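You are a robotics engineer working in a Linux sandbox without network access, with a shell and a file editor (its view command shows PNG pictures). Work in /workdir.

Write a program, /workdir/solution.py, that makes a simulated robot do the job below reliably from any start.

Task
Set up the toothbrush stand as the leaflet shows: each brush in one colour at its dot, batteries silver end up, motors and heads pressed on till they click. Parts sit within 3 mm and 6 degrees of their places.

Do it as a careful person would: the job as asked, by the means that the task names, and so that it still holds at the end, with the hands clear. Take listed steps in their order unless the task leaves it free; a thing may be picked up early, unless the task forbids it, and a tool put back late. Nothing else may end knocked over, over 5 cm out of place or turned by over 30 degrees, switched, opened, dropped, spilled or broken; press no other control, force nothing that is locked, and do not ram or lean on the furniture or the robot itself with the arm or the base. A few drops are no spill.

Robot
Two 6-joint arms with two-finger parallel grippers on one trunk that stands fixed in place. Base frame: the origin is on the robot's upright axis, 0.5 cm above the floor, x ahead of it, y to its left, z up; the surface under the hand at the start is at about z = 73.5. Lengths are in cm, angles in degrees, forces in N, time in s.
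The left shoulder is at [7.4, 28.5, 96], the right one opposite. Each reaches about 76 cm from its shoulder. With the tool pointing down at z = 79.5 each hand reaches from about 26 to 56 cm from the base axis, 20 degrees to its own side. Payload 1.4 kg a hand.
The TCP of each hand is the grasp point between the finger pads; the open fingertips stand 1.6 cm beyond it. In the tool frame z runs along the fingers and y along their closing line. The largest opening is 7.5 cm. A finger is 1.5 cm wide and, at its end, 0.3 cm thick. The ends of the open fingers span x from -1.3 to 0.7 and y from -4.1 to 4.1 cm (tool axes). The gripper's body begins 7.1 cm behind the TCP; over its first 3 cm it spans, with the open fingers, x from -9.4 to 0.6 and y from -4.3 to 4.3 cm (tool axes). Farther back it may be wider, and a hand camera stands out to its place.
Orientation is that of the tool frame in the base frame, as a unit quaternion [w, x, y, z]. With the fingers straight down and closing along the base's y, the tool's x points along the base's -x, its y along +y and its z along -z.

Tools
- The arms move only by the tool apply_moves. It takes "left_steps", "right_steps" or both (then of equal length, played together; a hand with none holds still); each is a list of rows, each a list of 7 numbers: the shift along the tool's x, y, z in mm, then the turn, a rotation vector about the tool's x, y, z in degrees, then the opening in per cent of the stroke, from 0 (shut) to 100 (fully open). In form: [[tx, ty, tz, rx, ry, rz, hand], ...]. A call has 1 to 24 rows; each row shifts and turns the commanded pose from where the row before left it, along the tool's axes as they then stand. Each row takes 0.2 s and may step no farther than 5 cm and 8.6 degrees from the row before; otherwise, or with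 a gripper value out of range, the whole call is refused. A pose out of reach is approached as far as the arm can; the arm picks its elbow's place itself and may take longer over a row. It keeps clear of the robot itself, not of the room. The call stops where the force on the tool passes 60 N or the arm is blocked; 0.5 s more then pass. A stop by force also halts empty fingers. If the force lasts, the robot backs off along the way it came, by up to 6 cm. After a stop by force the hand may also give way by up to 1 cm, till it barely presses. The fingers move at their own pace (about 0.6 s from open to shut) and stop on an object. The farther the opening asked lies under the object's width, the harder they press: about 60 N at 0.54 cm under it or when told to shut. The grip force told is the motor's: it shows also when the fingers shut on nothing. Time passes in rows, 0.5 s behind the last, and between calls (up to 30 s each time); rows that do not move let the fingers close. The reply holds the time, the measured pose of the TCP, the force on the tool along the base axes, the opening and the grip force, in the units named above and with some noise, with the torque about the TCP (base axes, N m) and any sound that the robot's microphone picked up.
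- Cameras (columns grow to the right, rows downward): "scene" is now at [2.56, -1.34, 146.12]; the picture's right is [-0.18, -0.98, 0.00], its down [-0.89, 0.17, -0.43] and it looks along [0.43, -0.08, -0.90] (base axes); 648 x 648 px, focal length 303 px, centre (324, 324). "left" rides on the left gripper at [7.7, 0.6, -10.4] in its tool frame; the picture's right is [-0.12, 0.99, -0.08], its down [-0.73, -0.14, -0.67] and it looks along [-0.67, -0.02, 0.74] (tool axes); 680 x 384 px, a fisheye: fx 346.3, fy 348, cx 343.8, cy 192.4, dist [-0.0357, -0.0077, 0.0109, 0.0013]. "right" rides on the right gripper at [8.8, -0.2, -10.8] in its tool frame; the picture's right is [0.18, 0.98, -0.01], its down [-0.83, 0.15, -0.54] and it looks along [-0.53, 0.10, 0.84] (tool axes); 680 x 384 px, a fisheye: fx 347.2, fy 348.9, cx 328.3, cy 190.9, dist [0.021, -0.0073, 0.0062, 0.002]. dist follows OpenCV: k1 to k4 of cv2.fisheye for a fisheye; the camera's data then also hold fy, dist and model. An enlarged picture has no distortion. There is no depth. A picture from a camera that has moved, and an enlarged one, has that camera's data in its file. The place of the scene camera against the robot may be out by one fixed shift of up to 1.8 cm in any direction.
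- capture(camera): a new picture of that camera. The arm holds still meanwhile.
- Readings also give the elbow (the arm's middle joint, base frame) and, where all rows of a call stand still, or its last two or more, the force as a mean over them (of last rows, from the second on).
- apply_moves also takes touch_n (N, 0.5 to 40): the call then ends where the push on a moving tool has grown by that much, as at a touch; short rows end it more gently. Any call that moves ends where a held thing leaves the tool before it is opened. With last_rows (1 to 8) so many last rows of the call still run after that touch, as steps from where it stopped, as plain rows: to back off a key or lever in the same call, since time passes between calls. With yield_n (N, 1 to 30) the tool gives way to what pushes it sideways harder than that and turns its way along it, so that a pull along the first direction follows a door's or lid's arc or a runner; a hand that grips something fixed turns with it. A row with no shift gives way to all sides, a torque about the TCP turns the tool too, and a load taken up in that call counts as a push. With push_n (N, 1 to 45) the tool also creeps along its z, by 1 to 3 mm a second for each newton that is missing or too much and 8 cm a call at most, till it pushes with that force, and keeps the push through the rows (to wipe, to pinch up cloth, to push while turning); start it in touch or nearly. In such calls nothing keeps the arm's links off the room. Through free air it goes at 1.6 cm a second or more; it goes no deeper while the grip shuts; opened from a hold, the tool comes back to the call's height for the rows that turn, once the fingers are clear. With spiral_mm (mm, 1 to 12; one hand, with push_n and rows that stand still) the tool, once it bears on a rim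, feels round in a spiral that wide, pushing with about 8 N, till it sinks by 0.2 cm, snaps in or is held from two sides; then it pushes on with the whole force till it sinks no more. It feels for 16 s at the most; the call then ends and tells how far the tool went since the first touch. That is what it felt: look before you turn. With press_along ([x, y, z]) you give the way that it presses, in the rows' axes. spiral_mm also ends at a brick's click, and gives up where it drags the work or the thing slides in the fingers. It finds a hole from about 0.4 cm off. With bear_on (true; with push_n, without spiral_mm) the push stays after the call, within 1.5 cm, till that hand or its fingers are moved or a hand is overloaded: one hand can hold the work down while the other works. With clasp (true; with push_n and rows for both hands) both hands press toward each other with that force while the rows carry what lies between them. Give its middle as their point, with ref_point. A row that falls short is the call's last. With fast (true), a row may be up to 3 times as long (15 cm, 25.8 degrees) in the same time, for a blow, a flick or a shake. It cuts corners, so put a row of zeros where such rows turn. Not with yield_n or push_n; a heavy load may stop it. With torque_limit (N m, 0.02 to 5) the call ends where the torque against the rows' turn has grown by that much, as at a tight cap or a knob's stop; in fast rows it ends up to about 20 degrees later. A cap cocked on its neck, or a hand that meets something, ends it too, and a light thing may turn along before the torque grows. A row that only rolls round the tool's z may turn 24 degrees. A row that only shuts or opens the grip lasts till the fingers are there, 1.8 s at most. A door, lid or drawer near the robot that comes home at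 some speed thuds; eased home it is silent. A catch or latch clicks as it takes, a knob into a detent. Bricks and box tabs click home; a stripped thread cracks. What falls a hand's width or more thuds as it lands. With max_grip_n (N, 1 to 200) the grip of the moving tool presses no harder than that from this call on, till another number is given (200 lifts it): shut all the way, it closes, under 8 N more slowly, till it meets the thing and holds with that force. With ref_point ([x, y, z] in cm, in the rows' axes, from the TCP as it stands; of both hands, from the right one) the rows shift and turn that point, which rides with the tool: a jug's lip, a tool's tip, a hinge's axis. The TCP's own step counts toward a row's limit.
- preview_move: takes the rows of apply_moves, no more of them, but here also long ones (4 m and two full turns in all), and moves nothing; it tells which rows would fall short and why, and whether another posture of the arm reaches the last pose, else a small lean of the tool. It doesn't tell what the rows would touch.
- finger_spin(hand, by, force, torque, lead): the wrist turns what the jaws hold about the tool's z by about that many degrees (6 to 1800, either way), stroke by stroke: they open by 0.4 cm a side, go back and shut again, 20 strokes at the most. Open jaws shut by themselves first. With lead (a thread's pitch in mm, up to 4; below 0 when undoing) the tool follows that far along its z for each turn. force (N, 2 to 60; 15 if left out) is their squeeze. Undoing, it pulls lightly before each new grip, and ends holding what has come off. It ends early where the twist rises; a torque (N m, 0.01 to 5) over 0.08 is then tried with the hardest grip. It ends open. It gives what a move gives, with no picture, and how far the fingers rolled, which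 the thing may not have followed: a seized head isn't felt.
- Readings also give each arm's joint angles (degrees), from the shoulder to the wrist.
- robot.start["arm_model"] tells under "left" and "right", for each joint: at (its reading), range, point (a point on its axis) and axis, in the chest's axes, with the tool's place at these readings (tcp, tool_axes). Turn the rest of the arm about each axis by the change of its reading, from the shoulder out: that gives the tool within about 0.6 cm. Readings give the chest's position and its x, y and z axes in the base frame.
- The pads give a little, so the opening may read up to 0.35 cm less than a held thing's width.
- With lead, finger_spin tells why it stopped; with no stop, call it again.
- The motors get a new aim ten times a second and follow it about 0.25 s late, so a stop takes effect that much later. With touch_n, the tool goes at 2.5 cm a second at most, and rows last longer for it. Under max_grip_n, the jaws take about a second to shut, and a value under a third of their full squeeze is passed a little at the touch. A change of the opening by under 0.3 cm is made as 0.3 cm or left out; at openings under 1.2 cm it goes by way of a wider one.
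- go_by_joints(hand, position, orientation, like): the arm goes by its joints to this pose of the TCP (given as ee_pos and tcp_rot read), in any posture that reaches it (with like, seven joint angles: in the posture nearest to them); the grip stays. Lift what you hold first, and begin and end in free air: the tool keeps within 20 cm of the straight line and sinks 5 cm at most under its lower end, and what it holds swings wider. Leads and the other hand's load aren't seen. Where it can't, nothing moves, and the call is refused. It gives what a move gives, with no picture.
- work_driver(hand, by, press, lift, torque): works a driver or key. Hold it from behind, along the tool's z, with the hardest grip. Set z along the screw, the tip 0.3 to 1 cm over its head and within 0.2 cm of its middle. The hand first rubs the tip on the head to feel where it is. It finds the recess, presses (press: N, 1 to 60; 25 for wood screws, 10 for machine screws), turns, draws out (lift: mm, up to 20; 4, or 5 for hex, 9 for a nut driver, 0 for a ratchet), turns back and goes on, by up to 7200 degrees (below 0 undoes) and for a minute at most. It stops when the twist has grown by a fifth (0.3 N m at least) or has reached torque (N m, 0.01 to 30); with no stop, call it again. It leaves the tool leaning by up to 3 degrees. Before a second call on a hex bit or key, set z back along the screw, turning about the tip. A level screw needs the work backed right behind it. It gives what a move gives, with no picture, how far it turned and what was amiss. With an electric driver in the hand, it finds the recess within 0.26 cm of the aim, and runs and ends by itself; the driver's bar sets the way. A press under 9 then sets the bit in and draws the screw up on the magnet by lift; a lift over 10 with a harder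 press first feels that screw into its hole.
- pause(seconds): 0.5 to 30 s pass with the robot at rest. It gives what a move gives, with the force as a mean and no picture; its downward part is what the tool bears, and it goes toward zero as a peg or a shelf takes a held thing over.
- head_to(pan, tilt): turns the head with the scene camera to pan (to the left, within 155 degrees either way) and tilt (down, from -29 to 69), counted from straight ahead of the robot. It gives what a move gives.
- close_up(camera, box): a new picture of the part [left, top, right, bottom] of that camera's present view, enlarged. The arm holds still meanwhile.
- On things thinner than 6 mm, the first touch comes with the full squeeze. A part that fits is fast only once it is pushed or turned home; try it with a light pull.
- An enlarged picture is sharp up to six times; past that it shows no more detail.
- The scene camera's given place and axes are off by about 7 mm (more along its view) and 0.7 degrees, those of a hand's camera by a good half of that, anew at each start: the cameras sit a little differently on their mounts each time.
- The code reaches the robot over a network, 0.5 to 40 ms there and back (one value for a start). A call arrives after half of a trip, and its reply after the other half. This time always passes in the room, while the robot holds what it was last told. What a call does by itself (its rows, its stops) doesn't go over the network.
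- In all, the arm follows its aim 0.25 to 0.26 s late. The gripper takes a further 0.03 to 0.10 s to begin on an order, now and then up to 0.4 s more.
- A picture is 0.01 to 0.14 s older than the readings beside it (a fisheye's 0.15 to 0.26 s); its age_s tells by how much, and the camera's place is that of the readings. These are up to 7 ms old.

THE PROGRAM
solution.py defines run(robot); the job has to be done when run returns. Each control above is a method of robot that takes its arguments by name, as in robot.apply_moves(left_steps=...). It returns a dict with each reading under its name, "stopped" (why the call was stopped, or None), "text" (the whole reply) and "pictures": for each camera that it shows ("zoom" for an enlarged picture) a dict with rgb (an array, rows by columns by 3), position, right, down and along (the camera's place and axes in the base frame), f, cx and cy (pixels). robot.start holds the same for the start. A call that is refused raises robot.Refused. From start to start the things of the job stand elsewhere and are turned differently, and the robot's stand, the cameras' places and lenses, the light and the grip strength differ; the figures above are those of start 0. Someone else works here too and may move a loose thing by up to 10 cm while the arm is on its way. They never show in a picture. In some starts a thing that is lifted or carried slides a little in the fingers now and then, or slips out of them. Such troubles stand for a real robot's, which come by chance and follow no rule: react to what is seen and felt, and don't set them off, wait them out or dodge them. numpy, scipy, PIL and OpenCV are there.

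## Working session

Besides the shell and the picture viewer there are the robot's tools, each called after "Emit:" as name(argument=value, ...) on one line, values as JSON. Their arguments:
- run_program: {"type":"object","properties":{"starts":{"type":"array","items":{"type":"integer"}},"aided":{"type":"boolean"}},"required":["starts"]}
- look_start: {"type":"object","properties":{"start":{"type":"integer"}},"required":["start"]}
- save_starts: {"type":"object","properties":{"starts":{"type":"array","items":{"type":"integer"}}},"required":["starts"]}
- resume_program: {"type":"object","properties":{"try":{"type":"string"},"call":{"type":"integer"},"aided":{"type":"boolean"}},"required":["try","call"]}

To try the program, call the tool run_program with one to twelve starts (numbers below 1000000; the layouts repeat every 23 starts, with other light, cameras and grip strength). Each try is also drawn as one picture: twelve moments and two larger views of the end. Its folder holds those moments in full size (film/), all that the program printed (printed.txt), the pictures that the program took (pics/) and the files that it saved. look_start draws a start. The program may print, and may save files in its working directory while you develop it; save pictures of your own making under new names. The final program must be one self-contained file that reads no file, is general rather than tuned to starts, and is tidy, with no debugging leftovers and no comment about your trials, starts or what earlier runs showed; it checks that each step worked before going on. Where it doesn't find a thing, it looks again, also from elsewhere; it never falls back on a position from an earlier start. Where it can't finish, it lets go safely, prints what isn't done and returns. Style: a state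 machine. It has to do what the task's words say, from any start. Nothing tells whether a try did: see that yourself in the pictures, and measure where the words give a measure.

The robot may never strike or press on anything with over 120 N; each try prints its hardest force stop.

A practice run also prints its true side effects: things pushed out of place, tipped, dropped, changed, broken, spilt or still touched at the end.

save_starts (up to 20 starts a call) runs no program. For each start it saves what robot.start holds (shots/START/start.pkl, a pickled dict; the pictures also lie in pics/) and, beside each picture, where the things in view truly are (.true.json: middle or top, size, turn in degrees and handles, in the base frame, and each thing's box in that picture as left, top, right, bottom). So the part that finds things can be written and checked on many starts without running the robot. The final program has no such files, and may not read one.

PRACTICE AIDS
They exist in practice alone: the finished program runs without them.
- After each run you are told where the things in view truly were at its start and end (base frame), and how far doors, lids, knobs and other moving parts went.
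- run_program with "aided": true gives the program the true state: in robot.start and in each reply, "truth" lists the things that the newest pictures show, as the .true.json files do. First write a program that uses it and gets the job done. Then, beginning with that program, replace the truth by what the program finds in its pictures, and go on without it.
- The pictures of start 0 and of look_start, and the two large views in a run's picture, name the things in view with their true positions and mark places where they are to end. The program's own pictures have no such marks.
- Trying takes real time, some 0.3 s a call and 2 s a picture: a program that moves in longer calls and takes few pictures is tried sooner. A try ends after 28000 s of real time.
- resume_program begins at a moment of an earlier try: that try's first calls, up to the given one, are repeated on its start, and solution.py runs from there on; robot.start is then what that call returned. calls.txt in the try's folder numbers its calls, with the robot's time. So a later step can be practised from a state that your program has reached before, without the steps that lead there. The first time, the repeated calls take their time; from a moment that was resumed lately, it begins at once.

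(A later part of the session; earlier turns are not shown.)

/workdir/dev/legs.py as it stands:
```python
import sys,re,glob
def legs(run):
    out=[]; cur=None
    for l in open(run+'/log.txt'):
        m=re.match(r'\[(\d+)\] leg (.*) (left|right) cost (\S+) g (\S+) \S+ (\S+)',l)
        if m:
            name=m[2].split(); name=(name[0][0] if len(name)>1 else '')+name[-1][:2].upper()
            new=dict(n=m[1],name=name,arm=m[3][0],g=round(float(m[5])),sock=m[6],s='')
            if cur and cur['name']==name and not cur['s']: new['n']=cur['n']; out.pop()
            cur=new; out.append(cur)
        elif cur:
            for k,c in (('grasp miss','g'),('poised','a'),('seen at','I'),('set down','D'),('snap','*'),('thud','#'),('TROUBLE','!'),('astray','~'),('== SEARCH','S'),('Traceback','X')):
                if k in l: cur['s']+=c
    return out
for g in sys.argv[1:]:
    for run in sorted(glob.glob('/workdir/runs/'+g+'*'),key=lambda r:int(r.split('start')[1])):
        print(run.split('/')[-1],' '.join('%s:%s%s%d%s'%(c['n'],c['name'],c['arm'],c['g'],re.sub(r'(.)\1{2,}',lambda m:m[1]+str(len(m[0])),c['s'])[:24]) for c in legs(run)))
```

Emit:
run_program(starts=[1023,1026,1027,1028,1029,1030,1031,1032], aided=true)

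```text
start 1023: the program ran to its end; ended at 1436 s after 951 calls; force stops 0; side effects: none; picture: runs/044_start1023/film.png
truly, at the start (base frame, cm): toothbrush stand middle [41.1, -8.2, 76.7], turned -20.0 degrees; blue brush handle middle [54.6, 25.6, 78.1], turned 24.0 degrees; battery middle [35.4, -36.0, 77.1], turned 90.0 degrees; red brush handle middle [41.0, 23.4, 78.1], turned 21.0 degrees; battery middle [31.5, -52.8, 77.1], turned 115.0 degrees; green brush handle middle [48.1, 14.6, 78.1], turned 60.0 degrees; battery middle [26.0, -60.7, 77.1], turned 21.0 degrees; yellow rinsing beaker middle [30.9, -39.6, 78.8], turned -105.0 degrees; teal toothpaste tube middle [41.8, -29.3, 80.2], turned -10.0 degrees; blue brush motor middle [65.8, 5.2, 76.0], turned -55.0 degrees; blue brush head middle [41.8, -53.6, 78.5], turned -109.0 degrees; red brush motor middle [66.2, 12.5, 76.0], turned -47.0 degrees; red brush head middle [47.4, -51.5, 78.5], turned -104.0 degrees; green brush motor middle [46.1, 8.9, 76.0], turned 117.0 degrees; green brush head middle [45.3, -46.4, 78.5], turned -130.0 degrees; spares holder middle [43.6, -49.8, 75.8], turned -117.0 degrees
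truly, at the end (base frame, cm): toothbrush stand middle [41.1, -8.2, 76.7], turned -20.0 degrees; blue brush handle middle [37.2, -6.6, 79.6], turned -26.0 degrees; battery middle [37.2, -6.6, 81.8], turned 138.0 degrees; red brush handle middle [42.2, -8.4, 79.6], turned 22.0 degrees; green brush handle middle [47.3, -10.2, 79.6], turned 69.0 degrees; battery middle [42.2, -8.4, 81.8], turned 6.0 degrees; yellow rinsing beaker middle [31.3, -4.5, 80.3], turned 44.0 degrees; teal toothpaste tube middle [51.9, -11.9, 81.7], turned -19.0 degrees; blue brush motor middle [37.2, -6.6, 85.4], turned 142.0 degrees; blue brush head middle [37.1, -6.7, 90.3], turned -18.0 degrees; red brush motor middle [42.2, -8.4, 85.4], turned 155.0 degrees; red brush head middle [42.1, -8.5, 90.3], turned -19.0 degrees; green brush motor middle [47.3, -10.2, 85.4], turned 9.0 degrees; green brush head middle [47.2, -10.4, 90.3], turned -22.0 degrees; spares holder middle [43.6, -49.8, 75.8], turned -117.0 degrees; toothbrush leaflet middle [69.5, -28.3, 88.1], turned -95.0 degrees
The stand is set up.

start 1026: the program ran to its end; ended at 1502 s after 947 calls; force stops 0; side effects: none; picture: runs/044_start1026/film.png
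truly, at the start (base frame, cm): toothbrush stand middle [40.8, 16.8, 76.7], turned -95.0 degrees; blue brush handle middle [39.8, 44.3, 78.1], turned 174.0 degrees; battery middle [51.2, -5.5, 77.1], turned 152.0 degrees; red brush handle middle [58.3, 19.3, 78.1], turned 138.0 degrees; battery middle [46.7, -20.2, 77.1], turned -102.0 degrees; green brush handle middle [30.9, 41.6, 78.1], turned -161.0 degrees; battery middle [45.3, -0.3, 77.1], turned -80.0 degrees; yellow rinsing beaker middle [40.3, -8.4, 78.8], turned -76.0 degrees; teal toothpaste tube middle [51.7, 18.0, 80.2], turned 168.0 degrees; blue brush motor middle [52.4, 34.7, 78.1], turned -78.0 degrees; blue brush head middle [61.1, -10.5, 78.5], turned -110.0 degrees; red brush motor middle [57.4, 48.7, 75.9], turned -118.0 degrees; red brush head middle [60.7, -15.8, 78.5], turned -66.0 degrees; green brush motor middle [34.4, 36.3, 75.9], turned 15.0 degrees; green brush head middle [61.9, -4.4, 78.5], turned -87.0 degrees; toothbrush leaflet middle [73.4, 19.3, 87.7], turned -75.0 degrees
truly, at the end (base frame, cm): toothbrush stand middle [40.8, 16.8, 76.7], turned -95.0 degrees; blue brush handle middle [41.3, 21.1, 79.7], turned 136.0 degrees; red brush handle middle [40.9, 15.7, 79.7], turned 119.0 degrees; green brush handle middle [40.4, 10.2, 79.7], turned 179.0 degrees; yellow rinsing beaker middle [41.9, 27.6, 80.3], turned 29.0 degrees; teal toothpaste tube middle [40.0, 4.9, 81.8], turned 80.0 degrees; blue brush motor middle [41.3, 21.1, 85.6], turned -75.0 degrees; blue brush head middle [41.2, 21.1, 90.7], turned -95.0 degrees; red brush motor middle [40.9, 15.7, 85.6], turned 81.0 degrees; red brush head middle [40.7, 15.7, 90.7], turned -95.0 degrees; green brush motor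 middle [40.4, 10.2, 85.6], turned 163.0 degrees; green brush head middle [40.3, 10.2, 90.6], turned -95.0 degrees; spares holder middle [60.1, -9.6, 75.7], turned -92.0 degrees
The stand is set up.

start 1027: the program ran to its end; ended at 1705 s after 1165 calls; force stops 0; side effects: none; picture: runs/044_start1027/film.png
truly, at the start (base frame, cm): toothbrush stand middle [44.7, 0.4, 75.0], turned -100.0 degrees; blue brush handle middle [34.4, -21.9, 76.4], turned 83.0 degrees; battery middle [31.1, -6.8, 75.4], turned 17.0 degrees; red brush handle middle [52.8, 42.2, 76.4], turned 73.0 degrees; battery middle [62.6, -32.3, 75.4], turned -143.0 degrees; green brush handle middle [62.8, 36.4, 76.4], turned -117.0 degrees; battery middle [32.6, -32.3, 75.4], turned -58.0 degrees; yellow rinsing beaker middle [55.5, -0.3, 77.0], turned -27.0 degrees; teal toothpaste tube middle [37.0, -37.7, 78.4], turned -41.0 degrees; blue brush motor middle [58.1, 21.8, 74.3], turned -162.0 degrees; blue brush head middle [57.1, -34.0, 76.7], turned -90.0 degrees; red brush motor middle [46.9, 21.2, 74.3], turned -148.0 degrees; red brush head middle [56.1, -26.4, 76.7], turned -97.0 degrees; green brush motor middle [60.1, 29.1, 74.3], turned -1.0 degrees; green brush head middle [55.7, -29.6, 76.7], turned -74.0 degrees; spares holder middle [53.4, -28.3, 74.0], turned -81.0 degrees
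truly, at the end (base frame, cm): toothbrush stand middle [44.7, 0.4, 75.0], turned -100.0 degrees; blue brush handle middle [45.6, 4.4, 77.8], turned 102.0 degrees; battery middle [44.7, -0.8, 80.0], turned 28.0 degrees; red brush handle middle [44.7, -0.8, 77.8], turned 14.0 degrees; green brush handle middle [43.7, -5.9, 77.8], turned -163.0 degrees; battery middle [45.6, 4.4, 80.0], turned -63.0 degrees; yellow rinsing beaker middle [46.7, 10.5, 78.5], turned -66.0 degrees; teal toothpaste tube middle [42.9, -10.9, 79.9], turned 79.0 degrees; blue brush motor middle [45.6, 4.4, 83.6], turned 76.0 degrees; blue brush head middle [45.5, 4.4, 88.4], turned -100.0 degrees; red brush motor middle [44.7, -0.8, 83.6], turned 51.0 degrees; red brush head middle [44.6, -0.8, 88.4], turned -101.0 degrees; green brush motor middle [43.7, -5.9, 83.6], turned -136.0 degrees; green brush head middle [43.6, -5.9, 88.4], turned -100.0 degrees; spares holder middle [53.4, -28.3, 74.0], turned -81.0 degrees
check: the tube isn't home yet
The stand is set up.

start 1028: the program ran to its end; ended at 1515 s after 1014 calls; force stops 0; side effects: none; picture: runs/044_start1028/film.png
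truly, at the start (base frame, cm): toothbrush stand middle [45.5, -6.0, 75.1], turned -125.0 degrees; blue brush handle middle [63.9, 30.8, 76.5], turned 3.0 degrees; battery middle [27.3, -30.9, 75.5], turned -57.0 degrees; red brush handle middle [41.7, 34.8, 76.5], turned 68.0 degrees; battery middle [43.4, -49.0, 75.5], turned 26.0 degrees; green brush handle middle [56.0, 34.7, 76.5], turned 89.0 degrees; battery middle [40.6, -23.2, 75.5], turned 52.0 degrees; yellow rinsing beaker middle [31.3, -44.1, 77.2], turned 103.0 degrees; teal toothpaste tube middle [31.5, -24.2, 78.7], turned -17.0 degrees; blue brush motor middle [65.3, 22.3, 74.4], turned 34.0 degrees; blue brush head middle [55.3, -34.9, 76.9], turned -59.0 degrees; red brush motor middle [57.0, 15.7, 74.4], turned 24.0 degrees; red brush head middle [56.1, -38.7, 76.9], turned -91.0 degrees; green brush motor middle [46.2, 23.8, 74.4], turned 76.0 degrees; green brush head middle [53.7, -41.8, 76.9], turned -85.0 degrees; spares holder middle [52.9, -37.4, 74.1], turned -95.0 degrees
truly, at the end (base frame, cm): toothbrush stand middle [45.6, -6.0, 75.1], turned -125.0 degrees; blue brush handle middle [48.3, -2.6, 78.1], turned -27.0 degrees; battery middle [48.3, -2.7, 80.3], turned -75.0 degrees; red brush handle middle [45.1, -7.1, 78.1], turned 54.0 degrees; battery middle [45.1, -7.1, 80.3], turned 23.0 degrees; green brush handle middle [42.0, -11.6, 78.1], turned 85.0 degrees; battery middle [41.9, -11.6, 80.3], turned 40.0 degrees; yellow rinsing beaker middle [52.1, 2.7, 78.8], turned -153.0 degrees; teal toothpaste tube middle [39.0, -15.8, 80.2], turned 57.0 degrees; blue brush motor middle [48.3, -2.6, 84.1], turned 138.0 degrees; blue brush head middle [48.2, -2.5, 89.1], turned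 -126.0 degrees; red brush motor middle [45.1, -7.1, 84.1], turned 161.0 degrees; red brush head middle [45.0, -7.0, 89.1], turned -126.0 degrees; green brush motor middle [42.0, -11.6, 84.1], turned 74.0 degrees; green brush head middle [41.9, -11.5, 89.1], turned -125.0 degrees; spares holder middle [52.9, -37.4, 74.1], turned -95.0 degrees
The stand is set up.

start 1029: the program ran to its end; ended at 1508 s after 1027 calls; force stops 0; side effects: none; picture: runs/044_start1029/film.png
truly, at the start (base frame, cm): toothbrush stand middle [46.9, -22.0, 75.7], turned -100.0 degrees; blue brush handle middle [32.1, -53.7, 77.1], turned -62.0 degrees; battery middle [35.6, -17.0, 76.1], turned -83.0 degrees; red brush handle middle [34.9, -4.4, 77.1], turned -152.0 degrees; battery middle [36.8, -25.2, 76.1], turned -95.0 degrees; green brush handle middle [56.6, 9.0, 77.1], turned 166.0 degrees; battery middle [55.2, -65.6, 76.1], turned 102.0 degrees; yellow rinsing beaker middle [34.9, -44.3, 77.8], turned -47.0 degrees; teal toothpaste tube middle [56.8, -15.0, 79.2], turned -38.0 degrees; blue brush motor middle [65.8, 0.4, 75.0], turned -81.0 degrees; blue brush head middle [51.6, -47.0, 77.5], turned -85.0 degrees; red brush motor middle [59.3, 0.4, 75.0], turned -73.0 degrees; red brush head middle [52.4, -43.5, 77.5], turned -88.0 degrees; green brush motor middle [65.1, 11.9, 75.0], turned 180.0 degrees; green brush head middle [54.1, -50.8, 77.5], turned -104.0 degrees; spares holder middle [50.7, -47.9, 74.8], turned -89.0 degrees
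truly, at the end (base frame, cm): toothbrush stand middle [46.9, -22.0, 75.7], turned -100.0 degrees; blue brush handle middle [47.8, -17.9, 78.6], turned -7.0 degrees; battery middle [46.0, -28.5, 80.8], turned -100.0 degrees; red brush handle middle [46.9, -23.2, 78.6], turned -163.0 degrees; battery middle [46.9, -23.2, 80.8], turned -64.0 degrees; green brush handle middle [46.0, -28.5, 78.6], turned 124.0 degrees; battery middle [47.8, -17.9, 80.8], turned 158.0 degrees; yellow rinsing beaker middle [48.8, -11.6, 79.3], turned 33.0 degrees; teal toothpaste tube middle [45.1, -33.6, 80.7], turned 82.0 degrees; blue brush motor middle [47.8, -17.9, 84.5], turned 12.0 degrees; blue brush head middle [47.7, -17.9, 89.4], turned -100.0 degrees; red brush motor middle [46.9, -23.2, 84.5], turned 27.0 degrees; red brush head middle [46.8, -23.2, 89.4], turned -98.0 degrees; green brush motor middle [46.0, -28.5, 84.5], turned 10.0 degrees; green brush head middle [45.8, -28.5, 89.4], turned -101.0 degrees; spares holder middle [50.7, -47.9, 74.8], turned -89.0 degrees
grasp: the blue motor isn't where it was
The stand is set up.

start 1030: the program ran to its end; ended at 1523 s after 1034 calls; force stops 0; side effects: none; picture: runs/044_start1030/film.png
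truly, at the start (base frame, cm): toothbrush stand middle [36.2, 1.5, 75.7], turned -101.0 degrees; blue brush handle middle [53.0, 31.4, 77.2], turned -139.0 degrees; battery middle [59.5, -28.8, 76.2], turned 65.0 degrees; red brush handle middle [40.8, 30.3, 77.2], turned 42.0 degrees; battery middle [30.0, -27.2, 76.2], turned -176.0 degrees; green brush handle middle [52.0, 19.8, 77.2], turned 90.0 degrees; battery middle [62.9, -31.1, 76.2], turned -139.0 degrees; yellow rinsing beaker middle [47.6, -13.0, 77.9], turned -4.0 degrees; teal toothpaste tube middle [23.9, -7.9, 79.4], turned -24.0 degrees; blue brush motor middle [47.3, 37.9, 75.0], turned 131.0 degrees; blue brush head middle [45.5, -35.6, 77.6], turned -97.0 degrees; red brush motor middle [57.5, 11.3, 75.0], turned -143.0 degrees; red brush head middle [44.1, -26.7, 77.6], turned -93.0 degrees; green brush motor middle [43.2, 22.0, 75.0], turned 178.0 degrees; green brush head middle [46.9, -32.9, 77.6], turned -82.0 degrees; spares holder middle [43.9, -31.5, 74.8], turned -92.0 degrees
truly, at the end (base frame, cm): toothbrush stand middle [36.2, 1.5, 75.7], turned -101.0 degrees; blue brush handle middle [37.3, 5.7, 78.8], turned 178.0 degrees; battery middle [35.1, -5.2, 81.0], turned 114.0 degrees; red brush handle middle [36.3, 0.2, 78.8], turned 39.0 degrees; battery middle [36.2, 0.2, 81.0], turned -157.0 degrees; green brush handle middle [35.1, -5.3, 78.8], turned 78.0 degrees; yellow rinsing beaker middle [38.7, 12.2, 79.5], turned 25.0 degrees; teal toothpaste tube middle [34.2, -10.5, 80.9], turned -102.0 degrees; blue brush motor middle [37.3, 5.7, 84.9], turned 70.0 degrees; blue brush head middle [37.2, 5.7, 89.9], turned -101.0 degrees; red brush motor middle [36.3, 0.2, 84.9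], turned -99.0 degrees; red brush head middle [36.1, 0.3, 89.9], turned -101.0 degrees; green brush motor middle [35.1, -5.3, 84.9], turned 27.0 degrees; green brush head middle [35.0, -5.2, 89.9], turned -103.0 degrees; spares holder middle [43.9, -31.5, 74.8], turned -92.0 degrees
approach: there is no free way for the arm
The stand is set up.

start 1031: the program ran to its end; ended at 1242 s after 848 calls; force stops 0; side effects: none; picture: runs/044_start1031/film.png
truly, at the start (base frame, cm): toothbrush stand middle [34.7, -7.1, 75.3], turned -79.0 degrees; blue brush handle middle [45.0, 12.0, 76.8], turned 173.0 degrees; battery middle [34.4, -45.6, 75.7], turned 170.0 degrees; red brush handle middle [33.4, 36.6, 76.8], turned -25.0 degrees; battery middle [53.6, -53.6, 75.7], turned 103.0 degrees; green brush handle middle [52.6, -9.8, 76.8], turned 34.0 degrees; battery middle [46.2, -23.3, 75.7], turned -126.0 degrees; yellow rinsing beaker middle [44.9, -45.2, 77.5], turned -102.0 degrees; teal toothpaste tube middle [58.6, -46.1, 79.0], turned 125.0 degrees; blue brush motor middle [43.5, 25.0, 76.8], turned -62.0 degrees; blue brush head middle [54.1, -28.9, 77.2], turned -83.0 degrees; red brush motor middle [30.7, 15.8, 74.6], turned -52.0 degrees; red brush head middle [56.6, -31.6, 77.2], turned -96.0 degrees; green brush motor middle [37.5, 26.4, 74.6], turned 62.0 degrees; green brush head middle [55.2, -37.2, 77.2], turned -51.0 degrees; toothbrush leaflet middle [66.8, 1.4, 85.9], turned -83.0 degrees
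truly, at the end (base frame, cm): toothbrush stand middle [34.7, -7.1, 75.3], turned -79.0 degrees; blue brush handle middle [34.1, -2.7, 78.4], turned 140.0 degrees; battery middle [36.2, -13.7, 80.7], turned 173.0 degrees; red brush handle middle [35.1, -8.2, 78.4], turned -17.0 degrees; battery middle [35.1, -8.2, 80.7], turned 172.0 degrees; green brush handle middle [36.2, -13.7, 78.4], turned 45.0 degrees; battery middle [34.1, -2.6, 80.7], turned -121.0 degrees; yellow rinsing beaker middle [32.9, 3.8, 79.1], turned -14.0 degrees; teal toothpaste tube middle [37.1, -18.9, 80.6], turned -78.0 degrees; blue brush motor middle [34.1, -2.7, 84.5], turned -102.0 degrees; blue brush head middle [33.9, -2.7, 89.6], turned -79.0 degrees; red brush motor middle [35.1, -8.2, 84.5], turned -42.0 degrees; red brush head middle [35.0, -8.2, 89.6], turned -79.0 degrees; green brush motor middle [36.2, -13.7, 84.5], turned 115.0 degrees; green brush head middle [36.0, -13.7, 89.6], turned -79.0 degrees; spares holder middle [53.0, -34.5, 74.3], turned -81.0 degrees
The stand is set up.

start 1032: the program ran to its end; ended at 1914 s after 1145 calls; force stops 0; side effects: none; picture: runs/044_start1032/film.png
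truly, at the start (base frame, cm): toothbrush stand middle [37.9, -3.6, 75.6], turned 69.0 degrees; blue brush handle middle [72.6, 36.9, 77.0], turned -168.0 degrees; battery middle [24.5, -31.6, 76.0], turned 33.0 degrees; red brush handle middle [33.9, 35.9, 77.0], turned -52.0 degrees; battery middle [41.3, -27.8, 76.0], turned -56.0 degrees; green brush handle middle [55.2, 10.0, 77.0], turned 80.0 degrees; battery middle [40.2, -21.7, 76.0], turned -145.0 degrees; yellow rinsing beaker middle [22.6, -21.1, 77.7], turned -119.0 degrees; teal toothpaste tube middle [52.0, -12.0, 79.1], turned 155.0 degrees; blue brush motor middle [60.0, 18.6, 74.9], turned 33.0 degrees; blue brush head middle [54.9, -34.0, 77.4], turned -90.0 degrees; red brush motor middle [39.8, 17.9, 74.9], turned -88.0 degrees; red brush head middle [54.9, -38.2, 77.4], turned -90.0 degrees; green brush motor middle [42.1, 27.8, 74.9], turned 134.0 degrees; green brush head middle [55.0, -29.9, 77.4], turned -90.0 degrees; spares holder middle [52.3, -34.0, 74.7], turned -90.0 degrees
truly, at the end (base frame, cm): toothbrush stand middle [38.1, -3.9, 75.6], turned 70.0 degrees; blue brush handle middle [36.4, -7.7, 78.5], turned 133.0 degrees; red brush handle middle [38.3, -2.8, 78.5], turned -102.0 degrees; green brush handle middle [40.0, 2.2, 78.5], turned 81.0 degrees; yellow rinsing beaker middle [34.3, -13.6, 79.2], turned -160.0 degrees; teal toothpaste tube middle [41.7, 6.8, 80.5], turned 67.0 degrees; blue brush motor middle [36.4, -7.7, 84.2], turned -13.0 degrees; blue brush head middle [36.5, -7.8, 89.0], turned 70.0 degrees; red brush motor middle [38.3, -2.8, 84.2], turned 107.0 degrees; red brush head middle [38.4, -2.8, 89.0], turned 70.0 degrees; green brush motor middle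 [40.0, 2.2, 84.2], turned 35.0 degrees; green brush head middle [40.1, 2.2, 89.0], turned 71.0 degrees; spares holder middle [51.8, -34.0, 74.7], turned -90.0 degrees
carry: stopped in row 12 (right hand): the held thing left the tool; the commanded pose is now the measured one
carry: there is no free way for the arm
carry: there is no free way for the arm
carry: there is no free way for the arm
carry: there is no free way for the arm
carry: there is no free way for the arm
The stand is set up.
```

```bash
cd /workdir; python3 dev/legs.py 044 | grep -i -E "tube|start" | cut -c1-220; cat dev/t87.py; cat dev/t66.py
```

```text
044_start1023 72:bHAl15gaaI 118:rHAl20ga4I 177:gHAl30gaaI 218:BAr5gaaI 268:BAr5gaaI 316:BAr10gaaI 360:bMOl130gD 390:bMOl55gD 419:bMOr10gaaI* 462:rMOl130ggD 493:rMOl55gD 524:rMOr10g3aaI* 585:gMOl-40gD 617:gMOr10gga3I* 665
044_start1026 74:bHAl10ga3I 122:rHAl15g3aaI 177:gHAl5gaaI 224:BAr25gaaI 265:BAr30gaaI 308:BAl10ggaaI 357:bMOl10gaaI* 404:rMOl-40gD 435:rMOl10gaaI* 480:gMOl55gD 509:gMOl10ga3I* 565:bHEr40g3D 611:bHEl10gaI* 653:rHEr30ggD 6
044_start1027 73:bHAr25gaaI 117:rHAl15ga4I 178:gHAl30gga4I 236:BAr30gaaI 283:BAr20gaI 322:BAr25ga3I 368:bMOl-45g3D 430:bMOl15ga3Ia3IaaIa3I* 567:rMOl-40gD 599:rMOl15gaaI* 650:gMOl115ggD 686:gMOr55gD 720:gMOr10ga4I* 780:bH
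044_start1028 73:bHAl30gaaI 118:rHAl30ga4I 178:gHAl30gaaI 228:BAr10gaaI 267:BAr10ga3I 318:BAr25gaaI 366:bMOl115g3D 418:bMOr-40gD 448:bMOr20ga5I* 508:rMOl100gD 541:rMOr-40gD 573:rMOr10gaaI* 622:gMOl55gD 652:gMOr10gaaI* 70
044_start1029 71:bHAr10ga4I 122:rHAr10ga3I 169:gHAr45ga3I 226:BAr10gaI 262:BAr10gaaI 303:BAr35gaaI 344:bMOl140!S 368:bMOl135gD 399:bMOr-40gD 429:bMOr10gaaI* 478:rMOr90g3D 537:rMOl-40gD 573:rMOr10gaaI* 625:gMOl-40gD 658:g
044_start1030 73:bHAl10gaaI 115:rHAl10ga3I 160:gHAl10ga3I 208:BAr20ggaaI 258:BAr10ggaaI 300:BAr25ggaaI 351:bMOl-70gD 385:bMOl-45gD 415:bMOl10gaIaaIaaIaaI* 514:rMOr-40ggD 548:rMOr10gaaI* 602:gMOl-45gD 635:gMOl10ga3I* 688:
044_start1031 74:bHAl10gaaI 116:rHAl10gaaI 163:gHAr15ga3I 207:BAr10gaaI 252:BAr20gaaI 295:BAr15ga4I 350:bMOl10gaI* 387:rMOr-45ggD 426:rMOr10gaaI* 476:gMOl55gD 507:gMOr10gaaI* 554:bHEr10gaaI* 606:rHEr10gaaI* 655:gHEr15gaa
044_start1032 75:bHAl50gga3I 136:rHAl10gaaI 179:gHAl15ggaaI 225:BAr10ga3I 272:BAr10ga3I 318:BAr5gaaI 359:bMOl100gD 390:bMOr-40gD 421:bMOr10gaaI* 477:rMOl80gD 505:rMOl55gD 533:rMOl10ga3I* 591:gMOl-40gD 621:gMOl10ga3I* 676
exec(open('/workdir/dev/lib.py').read())
history(sys.argv[1],sys.argv[2])
exec(open('/workdir/dev/lib.py').read())
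run,a,b,pat=sys.argv[1],int(sys.argv[2]),int(sys.argv[3]),sys.argv[4]
for e in records(glob.glob('/workdir/runs/'+run)[0]):
    if a<=e['n']<=b and e['r']:
        s='left' if 'left_steps' in e['k'] else 'right'
        r=e['r']
        print(e['n'],e['name'][:5],r.get(s+'_ee_pos'),r.get(s+'_opening'),r.get(s+'_wrist_force'),' | '.join('%s %s y%s t%s'%(t['name'].replace(' brush',''),t['centre'],t['yaw'],t['tilt']) for t in e['r'].get('truth') or [] if re.search(pat,t['name']) and 'centre' in t))
```

```bash
cd /workdir && grep -n "leg tube" runs/044_start1026/log.txt; awk '/leg tube/{f=1} f' runs/044_start1026/log.txt | cut -c1-170 | head -120
```

```text
913:[812] leg tube left cost 5.65 g 5.00 1.10 skew 0.00 4 [39.12  4.55 76.18]
918:[818] leg tube right cost 9.11 g 70.00 1.10 skew 0.00 4 [39.12  4.55 76.18]
[812] leg tube left cost 5.65 g 5.00 1.10 skew 0.00 4 [39.12  4.55 76.18]
[812] == APPROACH tube t=1276 real=1384 MB=223/271
[812] tight route 3.20 2 [3.45 0.69] [17, 12]
[818] loose tube 0.86 0.90 [-0.06 -0.05  0.06  0.04 -0.57 29.02]
[818] == CHOOSE tube t=1291 real=1392 MB=223/271
[818] leg tube right cost 9.11 g 70.00 1.10 skew 0.00 4 [39.12  4.55 76.18]
[818] == APPROACH tube t=1291 real=1396 MB=223/271
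[820] tight route 3.20 2 [0.81 3.45] [14, 17]
[826] moved before picture 0.04
[826] loose tube 0.87 0.96 [ 0.49 -0.4  -0.32  0.04  0.54  0.71]
[828] == GRASP tube t=1318 real=1411 MB=223/271
[831] poise 2 [3, 4] [ 0.09 -0.  ] 0.87 fold 63.34
[832] dipped [ 0.11 -0.04 -0.06] 1.47 [ 1.02 -0.   -0.1 ]
[833] loose tube 0.86 0.96 [-0.43  0.1   0.23  0.15 -0.39 -0.06]
[833] grasp miss [-0.27  0.59 -0.12] gap 7.50
[836] poise 3 [3, 4] [-0.01 -0.03] -0.34 fold 63.37
[837] dipped [-0.07 -0.1  -0.33] -1.26 [-0.17 -0.02  0.19]
[838] dipped [-0.05 -0.12 -0.32] -1.55 [-0.01  0.    0.  ]
[839] dipped [-0.05 -0.11 -0.3 ] -1.83 [-0.02 -0.01 -0.  ]
[840] dipped [-0.05 -0.11 -0.29] -2.09 [-0.01  0.01  0.  ]
[841] moved before picture 0.06
[841] loose tube 0.85 0.98 [ 0.22  0.02  0.19 -0.08 -0.13  3.06]
[841] grasp miss [-0.51 -0.22  0.  ] gap 7.50
[843] poise 2 [3, 4] [0.   0.02] -0.40 fold 63.37
[844] dipped [-0.06 -0.06 -0.38] -1.31 [-0.17 -0.02  0.19]
[845] dipped [-0.05 -0.06 -0.35] -1.63 [-0.03 -0.01 -0.  ]
[846] dipped [-0.08 -0.05 -0.34] -1.92 [-0.03  0.04  0.02]
[847] dipped [-0.09 -0.05 -0.3 ] -2.16 [-0.07  0.    0.1 ]
[848] loose tube 0.84 0.95 [-0.19  0.06  0.01  0.03 -0.01 -3.  ]
[848] grasp miss [-0.31  0.12 -0.03] gap 7.50
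[850] poise 2 [3, 4] [0.02 0.  ] -0.33 fold 63.36
[852] closed 3.63 4.04 8.50
[853] == CARRY tube t=1345 real=1429 MB=223/271
[857] stand right 904 1105 [ 0.3   0.06 -0.15 -0.19 -0.34  0.08] 
[861] stand left 1554 2148 [ 0.29 -0.02 -0.08  0.05  0.69 -0.63] 
[861] watch 2 1.00 0.87 32.00
[862] stand right 749 912 [-0.01  0.02 -0.04  0.05 -0.16 -0.09] 
[863] stand left 1871 2389 [-0.04 -0.1   0.08  0.22  0.02  0.2 ] 
[863] held tube [0.84 0.57] [ 0.24 -0.08 -0.19 -1.65  0.66 -2.1 ]
[863] == ALIGN tube t=1367 real=1455 MB=223/271
[869] poise 5 [3, 4] [-0.01 -0.02] 0.55 fold 96.92
[870] moved before picture 0.06
[870] stand right 830 1006 [ 0.07 -0.07  0.05 -0.35  0.72  0.13] 
[871] stand left 1943 2464 [-0.01 -0.04 -0.03 -0.06 -0.01  0.05] 
[871] held tube [0.83 0.6 ] [ 0.    0.02 -0.07 -0.19 -0.35  0.11]
[871] poised [-0.03 -0.03] 0.47 tilt [-0.12 -0.25]
[871] == INSERT tube t=1375 real=1465 MB=223/271
[872] dipped [-0.11 -0.02  0.09] 1.31 [ 1.49  0.11 -0.69]
[873] stand right 826 992 [-0.05  0.05  0.23 -0.05  0.32 -0.21] 
[874] stand left 1832 2339 [ 0.   -0.01 -0.04 -0.08 -0.04  0.01] 
[874] held tube [0.84 0.67] [-0.04  0.01  0.15 -0.9  -0.44 -0.28]
[874] seen at [-0.03 -0.03 -0.47] True
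[875] sunk [ 0.04  0.09 -0.07] tilt [-0.02 -0.16] [-1.33 -5.08  2.66]
[875] == RELEASE tube t=1382 real=1475 MB=223/271
[878] == CHECK tube t=1387 real=1481 MB=223/271
[879] stand right 577 598 [ 0.02 -0.06 -0.28  0.23 -0.57 -0.08] 
[880] stand left 1562 2378 [ 0.    0.04  0.02  0.04  0.04 -0.05] 
[880] check tube [0.94] [ 0.01 -0.04 -0.03 -0.18 -0.07 -2.96] False
[880] == CHOOSE tube t=1387 real=1484 MB=223/271
[880] leg beaker left cost 1.61 g 15.00 0.30 skew 0.00 3 [41.46 27.17 76.18]
[880] == APPROACH beaker t=1387 real=1484 MB=223/271
[880] tight route 3.20 2 [3.45 0.69] [17, 12]
[887] loose beaker 0.97 0.88 [ 0.13  0.13  0.15 -0.59 -0.8  -1.69]
[887] == GRASP beaker t=1406 real=1495 MB=223/271
[889] poise 1 [3, 4] [ 0.05 -0.08] 0.29 fold 38.22
[890] dipped [ 0.09 -0.16  0.25] 1.25 [ 0.09 -0.08  0.03]
[891] loose beaker 0.96 0.89 [-0.    0.17 -0.01 -0.22 -0.24 -1.11]
[891] grasp miss [0.41 0.13 0.15] gap 7.50
[892] poise 1 [3, 4] [ 0.04 -0.04] 0.26 fold 38.06
[893] dipped [ 0.1  -0.07  0.21] 1.29 [ 0.02  0.08 -0.08]
[894] loose beaker 0.96 0.89 [ 0.07 -0.03  0.03 -0.09 -0.12  0.7 ]
[894] grasp miss [ 0.11 -0.    0.15] gap 7.50
[895] poise 1 [3, 4] [ 0.   -0.02] 0.22 fold 38.16
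[897] closed 5.40 5.48 26.00
[898] == CARRY beaker t=1419 real=1505 MB=231/271
[902] stand left 640 958 [ 0.07 -0.29 -0.13  0.21  0.07 -0.13] 
[902] stand left 547 971 [-0.   -0.25 -0.18  0.14 -0.14 -0.54] wide
[902] stand left 685 965 [ 0.11 -0.26 -0.22  0.2   0.06 -0.27] wide
[902] stand left 225 1265 [-0.83 -5.63 -0.07 -1.07 -0.5  -1.11] wide
[902] stand left 177 360 [ 0.69  5.32 -0.2  -0.22  0.13 -0.59] wide
[902] tight route 3.20 2 [0.72 3.45] [12, 17]
[906] stand right 251 1583 [-0.28  0.15 -0.    0.73  1.15  1.09] 
[906] stand right 446 1565 [-0.18  0.37  0.31 -0.26  0.88  3.29] wide
[906] stand right 552 1536 [-0.81  0.44  0.28 -0.25  0.77  2.59] wide
[906] stand right 304 1395 [-0.49 -5.1   0.19 -0.01  2.04  3.28] wide
[906] stand right 231 1496 [ 0.65  5.44 -0.21  2.31  3.12  2.1 ] wide
[906] watch 1 1.00 0.75 32.00
[907] stand left 866 1079 [ 0.   -0.07 -0.06  0.16 -0.13  0.38] 
[907] held beaker [0.78 0.58 0.78] [-0.03  0.01 -0.01  0.24 -0.13 -0.05]
[907] == ALIGN beaker t=1438 real=1532 MB=231/271
[910] poise 2 [3, 4] [-0.03 -0.02] 0.86 fold 89.35
[911] moved before picture 0.04
[911] stand left 848 1102 [-0.01 -0.04 -0.07 -0.02 -0.    0.1 ] 
[911] held beaker [0.79 0.58 0.78] [ 0.01 -0.01 -0.03  0.24  0.22 -0.02]
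[911] poised [-0.03 -0.07] 0.81 tilt [-1.37  0.54]
[912] poise 1 [3, 4] [-0.02 -0.03] 0.81 fold 89.36
[913] stand left 843 1097 [ 0.    0.02  0.01 -0.03  0.01  0.02] 
[913] held beaker [0.8  0.77 0.78] [ 0.01  0.   -0.   -0.08 -0.02  0.01]
[913] poised [-0.05 -0.04] 0.82 tilt [-1.33  0.42]
[913] == INSERT beaker t=1448 real=1541 MB=231/271
[914] dipped [-0.23 -0.03  0.27] 1.46 [ 2.1  -0.09  0.01]
[915] dipped [-0.2  -0.06 -0.06] 1.35 [ 0.58 -0.04 -0.33]
[916] stand left 781 1105 [ 0.06  0.    0.    0.06 -0.11  0.16] 
[916] held beaker [0.83 0.8 ] [ 0.07 -0.    0.01  0.02  0.15 -0.  ]
[916] seen at [-0.16 -0.08 -0.76] True
[917] sunk [-0.15 -0.15  0.17] tilt [0.5  0.46] [ 2.71 -1.31  9.68]
[917] == RELEASE beaker t=1454 real=1553 MB=231/271
[920] == CHECK beaker t=1459 real=1558 MB=231/271
[921] stand left 737 1045 [-0.02  0.14  0.02 -0.13  0.51 -0.69] 
[921] check beaker [0.92] [-0.03 -0.02  0.    0.63 -0.65  0.03] False
[921] == CHOOSE beaker t=1459 real=1559 MB=231/271
[921] == INSPECT beaker t=1459 real=1559 MB=231/271
[928] moved before picture 0.06
[928] stand right 536 663 [ 0.15 -0.17  0.19  0.05  0.39 -0.24] 
[928] watch 1 1.00 0.99 24.00
[932] stand left 1037 1273 [ 0.35  0.18 -0.02 -0.55  0.22 -0.59] 
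[932] watch 2 1.00 0.99 24.00
[933] moved before picture 0.06
[933] stand right 1019 1164 [-0.02 -0.16 -0.13  0.26 -0.23  0.29] 
[933] base [ 0.01  0.01 -0.02] 187 199
```

```bash
cd /workdir && grep -n "check tube" runs/04[034]_*/log.txt runs/038*/log.txt | sed 's/runs\///; s/log.txt:[0-9]*://' | cut -c1-130; python3 dev/t66.py 044_start1026 849 882 'tube|stand' | cut -c1-220 | awk '{print}' | head -40
```

```text
040_start1012/[868] check tube [0.91] [-0.01  0.02 -0.02 -0.35  0.1   0.16] False
040_start1012/[937] check tube [0.8  0.76] [ 0.04  0.04 -0.03 -0.41 -0.26  0.85] False
040_start1015/[974] check tube [0.86 0.82] [-0.04  0.01 -0.02  0.44 -0.04 -0.18] False
040_start1015/[1037] check tube [0.93] [-0.03  0.06 -0.09  0.51  0.27  1.39] False
040_start1016/[914] check tube [0.79 0.75] [ 0.11 -0.   -0.04  0.27 -0.78 -3.2 ] False
040_start1016/[978] check tube [0.79 0.76] [ 0.04 -0.   -0.06 -0.35  0.63 -0.58] False
040_start1017/[1058] check tube [0.98] [ 0.03 -0.01 -0.06  0.29 -0.51  1.24] False
040_start1017/[1116] check tube [0.89 0.86] [ 0.05 -0.02  0.02 -0.42 -0.17  3.39] False
040_start1018/[920] check tube [0.85 0.81] [ 0.1  -0.01  0.02 -0.66 -0.37 -1.36] False
040_start1018/[986] check tube [0.74 0.71] [ 0.05  0.   -0.01 -0.32  0.27  1.05] False
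040_start1019/[873] check tube [0.89 0.85] [-0.04  0.03 -0.05  0.08  0.16 -0.06] False
040_start1019/[978] check tube [0.87 0.83] [ 0.04 -0.04 -0.1  -0.56  0.29 -1.45] False
040_start1020/[866] check tube [0.16 0.16 0.14] [ 0.02  0.01 -0.31  1.16  0.3  29.15] False
040_start1020/[1044] check tube [0.99] [ 0.02 -0.   -0.01  0.08 -0.01  4.46] False
040_start1020/[1072] check tube [0.73 0.72] [ 0.03  0.01 -0.13 -0.24  0.32 -0.16] False
040_start1020/[1089] check tube [0.78 0.74] [ 0.08  0.03  0.09 -0.17  0.29 -1.09] False
040_start1021/[852] check tube [0.86 0.82] [-0.01  0.04 -0.01 -0.18 -0.24  0.65] False
040_start1021/[941] check tube [0.85 0.81] [-0.06 -0.01 -0.05 -0.55  0.    0.21] False
043_start1012/[876] check tube [0.87 0.83] [ 0.07 -0.02 -0.02 -0.5   0.14 -1.85] False
043_start1012/[942] check tube [0.8  0.76] [ 0.12  0.04 -0.02 -0.25 -0.13 -0.24] False
043_start1017/[957] check tube [0.98] [ 0.03 -0.05 -0.07  0.36 -0.41  2.12] False
043_start1017/[1030] check tube [0.9] [ 0.05 -0.05  0.01 -0.32 -0.18  4.31] False
043_start1018/[985] check tube [0.76 0.75] [-0.05  0.02 -0.01 -0.28  0.05  0.05] False
043_start1018/[1061] check tube [0.9] [-0.04  0.02 -0.01 -0.51  0.13  0.63] False
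043_start1020/[973] check tube [0.87 0.83] [-0.01 -0.02  0.01 -0.17  0.19 -0.52] False
043_start1020/[1114] check tube [0.97] [-0.06 -0.02 -0.04 -0.43  0.29 -1.39] False
043_start1022/[856] check tube [0.79 0.75] [ 0.06 -0.01  0.02 -0.55 -0.99 -1.87] False
043_start1022/[914] check tube [0.85 0.81] [-0.    0.08 -0.01  0.06  0.06  0.64] False
043_start1024/[1078] check tube [0.83 0.79] [-0.04  0.11 -0.04  0.4  -0.28 -0.59] False
043_start1024/[1145] check tube [0.83 0.79] [-0.09  0.   -0.04 -0.14 -0.12 -0.4 ] False
043_start1025/[883] check tube [0.99] [-0.02 -0.06 -0.12 -0.07 -0.68  0.54] False
043_start1025/[944] check tube [0.88 0.85] [ 0.03 -0.02 -0.01  0.59 -0.    3.77] False
044_start1023/[880] check tube [0.86 0.82] [-0.06  0.03 -0.02  0.44 -0.1   0.52] False
044_start1023/[947] check tube [0.81 0.77] [-0.11  0.04  0.    0.27 -0.39  0.88] False
044_start1026/[880] check tube [0.94] [ 0.01 -0.04 -0.03 -0.18 -0.07 -2.96] False
044_start1026/[942] check tube [0.95] [ 0.02  0.01 -0.02  0.54  0.06 -3.02] False
044_start1027/[1021] check tube [0.86 0.82] [ 0.08 -0.07 -0.04 -0.89 -0.22 -3.67] False
044_start1027/[1050] check tube [0.62 0.59] [ 0.08 -0.02 -0.14 -0.09 -1.08 -1.21] False
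044_start1027/[1113] check tube [0.97] [-0.01 -0.   -0.   -0.    0.21  5.89] False
044_start1027/[1134] check tube [0.82 0.8 ] [ 0.06  0.02 -0.06  0.17  0.05 -0.63] False
044_start1027/[1153] check tube [0.8  0.77] [ 0.06 -0.   -0.    0.21  0.22 -1.25] False
044_start1028/[938] check tube [0.8  0.76] [ 0.03 -0.04  0.   -1.   -0.18 -0.81] False
044_start1028/[1010] check tube [0.89 0.85] [ 0.1   0.02 -0.05  0.02 -0.18  2.89] False
044_start1029/[951] check tube [0.89 0.85] [-0.02 -0.02 -0.01 -0.5  -0.04  1.35] False
044_start1029/[1022] check tube [0.88 0.84] [-0.04  0.02 -0.02  0.04 -0.02  3.89] False
044_start1030/[934] check tube [0.85 0.81] [ 0.01 -0.04 -0.02  0.08  0.38 -0.23] False
044_start1030/[1026] check tube [0.91] [-0.02 -0.04 -0.05  0.02  0.46  0.16] False
044_start1031/[779] check tube [0.93] [-0.03  0.02 -0.01  0.39 -0.1   0.93] False
044_start1031/[844] check tube [0.87 0.83] [-0.07  0.05  0.03  0.04  0.26  1.31] False
044_start1032/[1120] check tube [0.98] [-0.04 -0.02 -0.01 -0.11 -0.54 -1.65] False
044_start1032/[1140] check tube [0.9] [-0.03 -0.05 -0.02  0.22  0.4  -3.96] False
038_start1001/[893] check tube [0.88 0.85] [ 0.08  0.01 -0.02 -0.06 -0.77 -2.88] False
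038_start1001/[951] check tube [0.98] [ 0.03  0.02 -0.05 -0.31 -0.04  0.99] False
038_start1003/[873] check tube [0.95] [ 0.04  0.07 -0.07 -0.2  -0.03 -0.15] False
038_start1003/[937] check tube [0.86 0.82] [ 0.03  0.14 -0.02  0.31  0.18 -0.33] False
038_start1007/[844] check tube [0.87 0.83] [ 0.04  0.02 -0.04 -0.43 -0.23 -0.47] False
038_start1007/[900] check tube [0.79 0.75] [ 0.    0.06 -0.03 -0.33  0.19 -0.44] False
038_start1009/[928] check tube [0.76 0.72] [ 0.08 -0.02 -0.05 -0.34 -0.58 -0.53] False
038_start1009/[1001] check tube [0.89 0.86] [ 0.01 -0.03 -0.03  0.11 -0.16 -2.44] False
038_start1010/[817] check tube [0.86 0.82] [-0.04 -0.    0.01 -0.66  0.05 -0.06] False
038_start1010/[882] check tube [0.71 0.67] [-0.04  0.05 -0.04 -0.06  0.28  0.01] False
038_start1011/[947] check tube [0.83 0.73] [ 0.04  0.05  0.06  0.17 -0.14 -0.28] False
038_start1011/[1006] check tube [0.8  0.77] [ 0.04  0.06  0.01  0.26 -0.24  0.2 ] False
038_start1013/[811] check tube [0.86 0.82] [ 0.01 -0.01  0.03 -0.57 -0.79 -2.81] False
038_start1013/[872] check tube [0.84 0.8 ] [-0.05  0.02 -0.01 -0.13  0.19  1.06] False
038_start1014/[1149] check tube [0.78 0.74] [ 0.07  0.06 -0.06  0.75  0.05  2.78] False
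038_start1014/[1209] check tube [0.81 0.77] [ 0.06 -0.05 -0.05 -0.47  0.22  0.2 ] False
849 apply [50.63, 18.24, 84.92] 7.5 [-0.6, -1.1, 0.0] toothbrush stand [40.8, 16.8, 76.7] y-95.0 t0 | teal toothpaste tube [51.7, 18.0, 80.2] y168.0 t0
850 apply [50.54, 18.3, 84.91] 7.5 [-2.2, -0.7, 0.8] toothbrush stand [40.8, 16.8, 76.7] y-95.0 t0 | teal toothpaste tube [51.7, 18.0, 80.2] y168.0 t0
851 apply [50.57, 18.27, 84.91] 5.01 [-0.8, -0.5, 0.0] toothbrush stand [40.8, 16.8, 76.7] y-95.0 t0 | teal toothpaste tube [51.7, 18.0, 80.2] y168.0 t0
852 apply [50.57, 18.28, 84.92] 3.63 [-0.9, 0.7, 0.7] toothbrush stand [40.8, 16.8, 76.7] y-95.0 t0 | teal toothpaste tube [51.5, 18.0, 80.2] y168.0 t0
853 apply [50.31, 18.16, 86.36] 3.63 [0.6, -0.7, -3.3] toothbrush stand [40.8, 16.8, 76.7] y-95.0 t0 | teal toothpaste tube [51.2, 17.7, 81.4] y168.0 t1
854 apply [40.52, 12.19, 108.52] 3.63 [3.7, 7.0, 2.8] toothbrush stand [40.8, 16.8, 76.7] y-95.0 t0 | teal toothpaste tube [42.6, 10.2, 104.0] y104.0 t14
855 apply [36.96, 7.31, 89.1] 3.63 [-0.6, 1.5, 1.1] toothbrush stand [40.8, 16.8, 76.7] y-95.0 t0 | teal toothpaste tube [39.9, 5.2, 85.5] y85.0 t2
856 go_by [36.96, 7.31, 89.1] 3.63 [-0.2, 0.9, 2.1] toothbrush stand [40.8, 16.8, 76.7] y-95.0 t0 | teal toothpaste tube [39.9, 5.2, 85.5] y85.0 t2
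857 close None None None toothbrush stand [40.8, 16.8, 76.7] y-95.0 t0 | teal toothpaste tube [39.9, 5.2, 85.5] y85.0 t2
858 apply [25.01, 19.81, 93.64] 5.04 [1.1, 0.5, 2.3] toothbrush stand [40.8, 16.8, 76.7] y-95.0 t0 | teal toothpaste tube [39.9, 5.2, 85.5] y85.0 t2
859 apply [24.97, 19.75, 82.46] 5.04 [0.9, 0.5, 2.5] toothbrush stand [40.8, 16.8, 76.7] y-95.0 t0 | teal toothpaste tube [39.9, 5.2, 85.5] y85.0 t2
860 go_by [36.96, 7.31, 89.09] 3.63 [1.2, 0.7, 1.8] toothbrush stand [40.8, 16.8, 76.7] y-95.0 t0 | teal toothpaste tube [39.9, 5.2, 85.5] y85.0 t2
861 close None None None toothbrush stand [40.8, 16.8, 76.7] y-95.0 t0 | teal toothpaste tube [39.9, 5.2, 85.5] y85.0 t2
862 close None None None toothbrush stand [40.8, 16.8, 76.7] y-95.0 t0 | teal toothpaste tube [39.9, 5.2, 85.5] y85.0 t2
863 close None None None toothbrush stand [40.8, 16.8, 76.7] y-95.0 t0 | teal toothpaste tube [39.9, 5.2, 85.5] y85.0 t2
864 apply [36.94, 7.1, 87.08] 3.63 [-0.6, -1.3, 1.2] toothbrush stand [40.8, 16.8, 76.7] y-95.0 t0 | teal toothpaste tube [40.0, 4.9, 83.6] y82.0 t0
865 apply [37.17, 7.08, 87.28] 3.63 [-0.1, -1.2, -0.3] toothbrush stand [40.8, 16.8, 76.7] y-95.0 t0 | teal toothpaste tube [40.1, 5.0, 83.7] y82.0 t0
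866 apply [37.25, 7.03, 87.37] 3.63 [-0.6, -2.0, 1.3] toothbrush stand [40.8, 16.8, 76.7] y-95.0 t0 | teal toothpaste tube [40.2, 5.0, 83.8] y82.0 t1
867 apply [37.24, 6.84, 87.26] 3.63 [-1.4, -0.5, 1.7] toothbrush stand [40.8, 16.8, 76.7] y-95.0 t0 | teal toothpaste tube [40.1, 4.8, 83.7] y82.0 t0
868 apply [37.27, 6.86, 87.29] 3.63 [0.1, 0.3, 0.0] toothbrush stand [40.8, 16.8, 76.7] y-95.0 t0 | teal toothpaste tube [40.1, 4.8, 83.7] y82.0 t0
869 apply [37.25, 6.95, 87.25] 3.63 [0.6, -1.0, -0.1] toothbrush stand [40.8, 16.8, 76.7] y-95.0 t0 | teal toothpaste tube [40.1, 4.9, 83.7] y82.0 t0
870 close None None None toothbrush stand [40.8, 16.8, 76.7] y-95.0 t0 | teal toothpaste tube [40.1, 4.9, 83.7] y82.0 t0
871 close None None None toothbrush stand [40.8, 16.8, 76.7] y-95.0 t0 | teal toothpaste tube [40.1, 4.9, 83.7] y82.0 t0
872 apply [37.14, 6.9, 86.15] 3.63 [-1.2, -0.5, 0.9] toothbrush stand [40.8, 16.8, 76.7] y-95.0 t0 | teal toothpaste tube [40.0, 4.9, 82.7] y82.0 t1
873 close None None None toothbrush stand [40.8, 16.8, 76.7] y-95.0 t0 | teal toothpaste tube [40.0, 4.9, 82.7] y82.0 t1
874 close None None None toothbrush stand [40.8, 16.8, 76.7] y-95.0 t0 | teal toothpaste tube [40.0, 4.9, 82.7] y82.0 t1
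875 apply [37.2, 6.94, 85.2] 3.63 [-1.5, -4.4, 3.2] toothbrush stand [40.8, 16.8, 76.7] y-95.0 t0 | teal toothpaste tube [40.1, 4.8, 81.8] y81.0 t1
876 apply [37.2, 6.92, 85.28] 3.63 [-0.2, -0.5, -0.6] toothbrush stand [40.8, 16.8, 76.7] y-95.0 t0 | teal toothpaste tube [40.1, 4.8, 81.8] y81.0 t1
877 apply [37.21, 6.91, 85.29] 6.84 [-0.3, -0.9, 0.7] toothbrush stand [40.8, 16.8, 76.7] y-95.0 t0 | teal toothpaste tube [40.0, 4.9, 81.8] y80.0 t0
878 apply [37.36, 6.86, 91.04] 6.84 [-0.5, -1.0, -3.1] toothbrush stand [40.8, 16.8, 76.7] y-95.0 t0 | teal toothpaste tube [40.0, 4.9, 81.8] y80.0 t0
879 close None None None toothbrush stand [40.8, 16.8, 76.7] y-95.0 t0 | teal toothpaste tube [40.0, 4.9, 81.8] y80.0 t0
880 close None None None toothbrush stand [40.8, 16.8, 76.7] y-95.0 t0 | teal toothpaste tube [40.0, 4.9, 81.8] y80.0 t0
881 apply [38.67, -22.2, 98.83] 6.84 [3.0, 2.6, 1.7] toothbrush stand [40.8, 16.8, 76.7] y-95.0 t0 | teal toothpaste tube [40.0, 4.9, 81.8] y80.0 t0
882 apply [27.72, -31.72, 98.28] 6.84 [3.1, 1.1, 1.6] toothbrush stand [40.8, 16.8, 76.7] y-95.0 t0 | teal toothpaste tube [40.0, 4.9, 81.8] y80.0 t0
```

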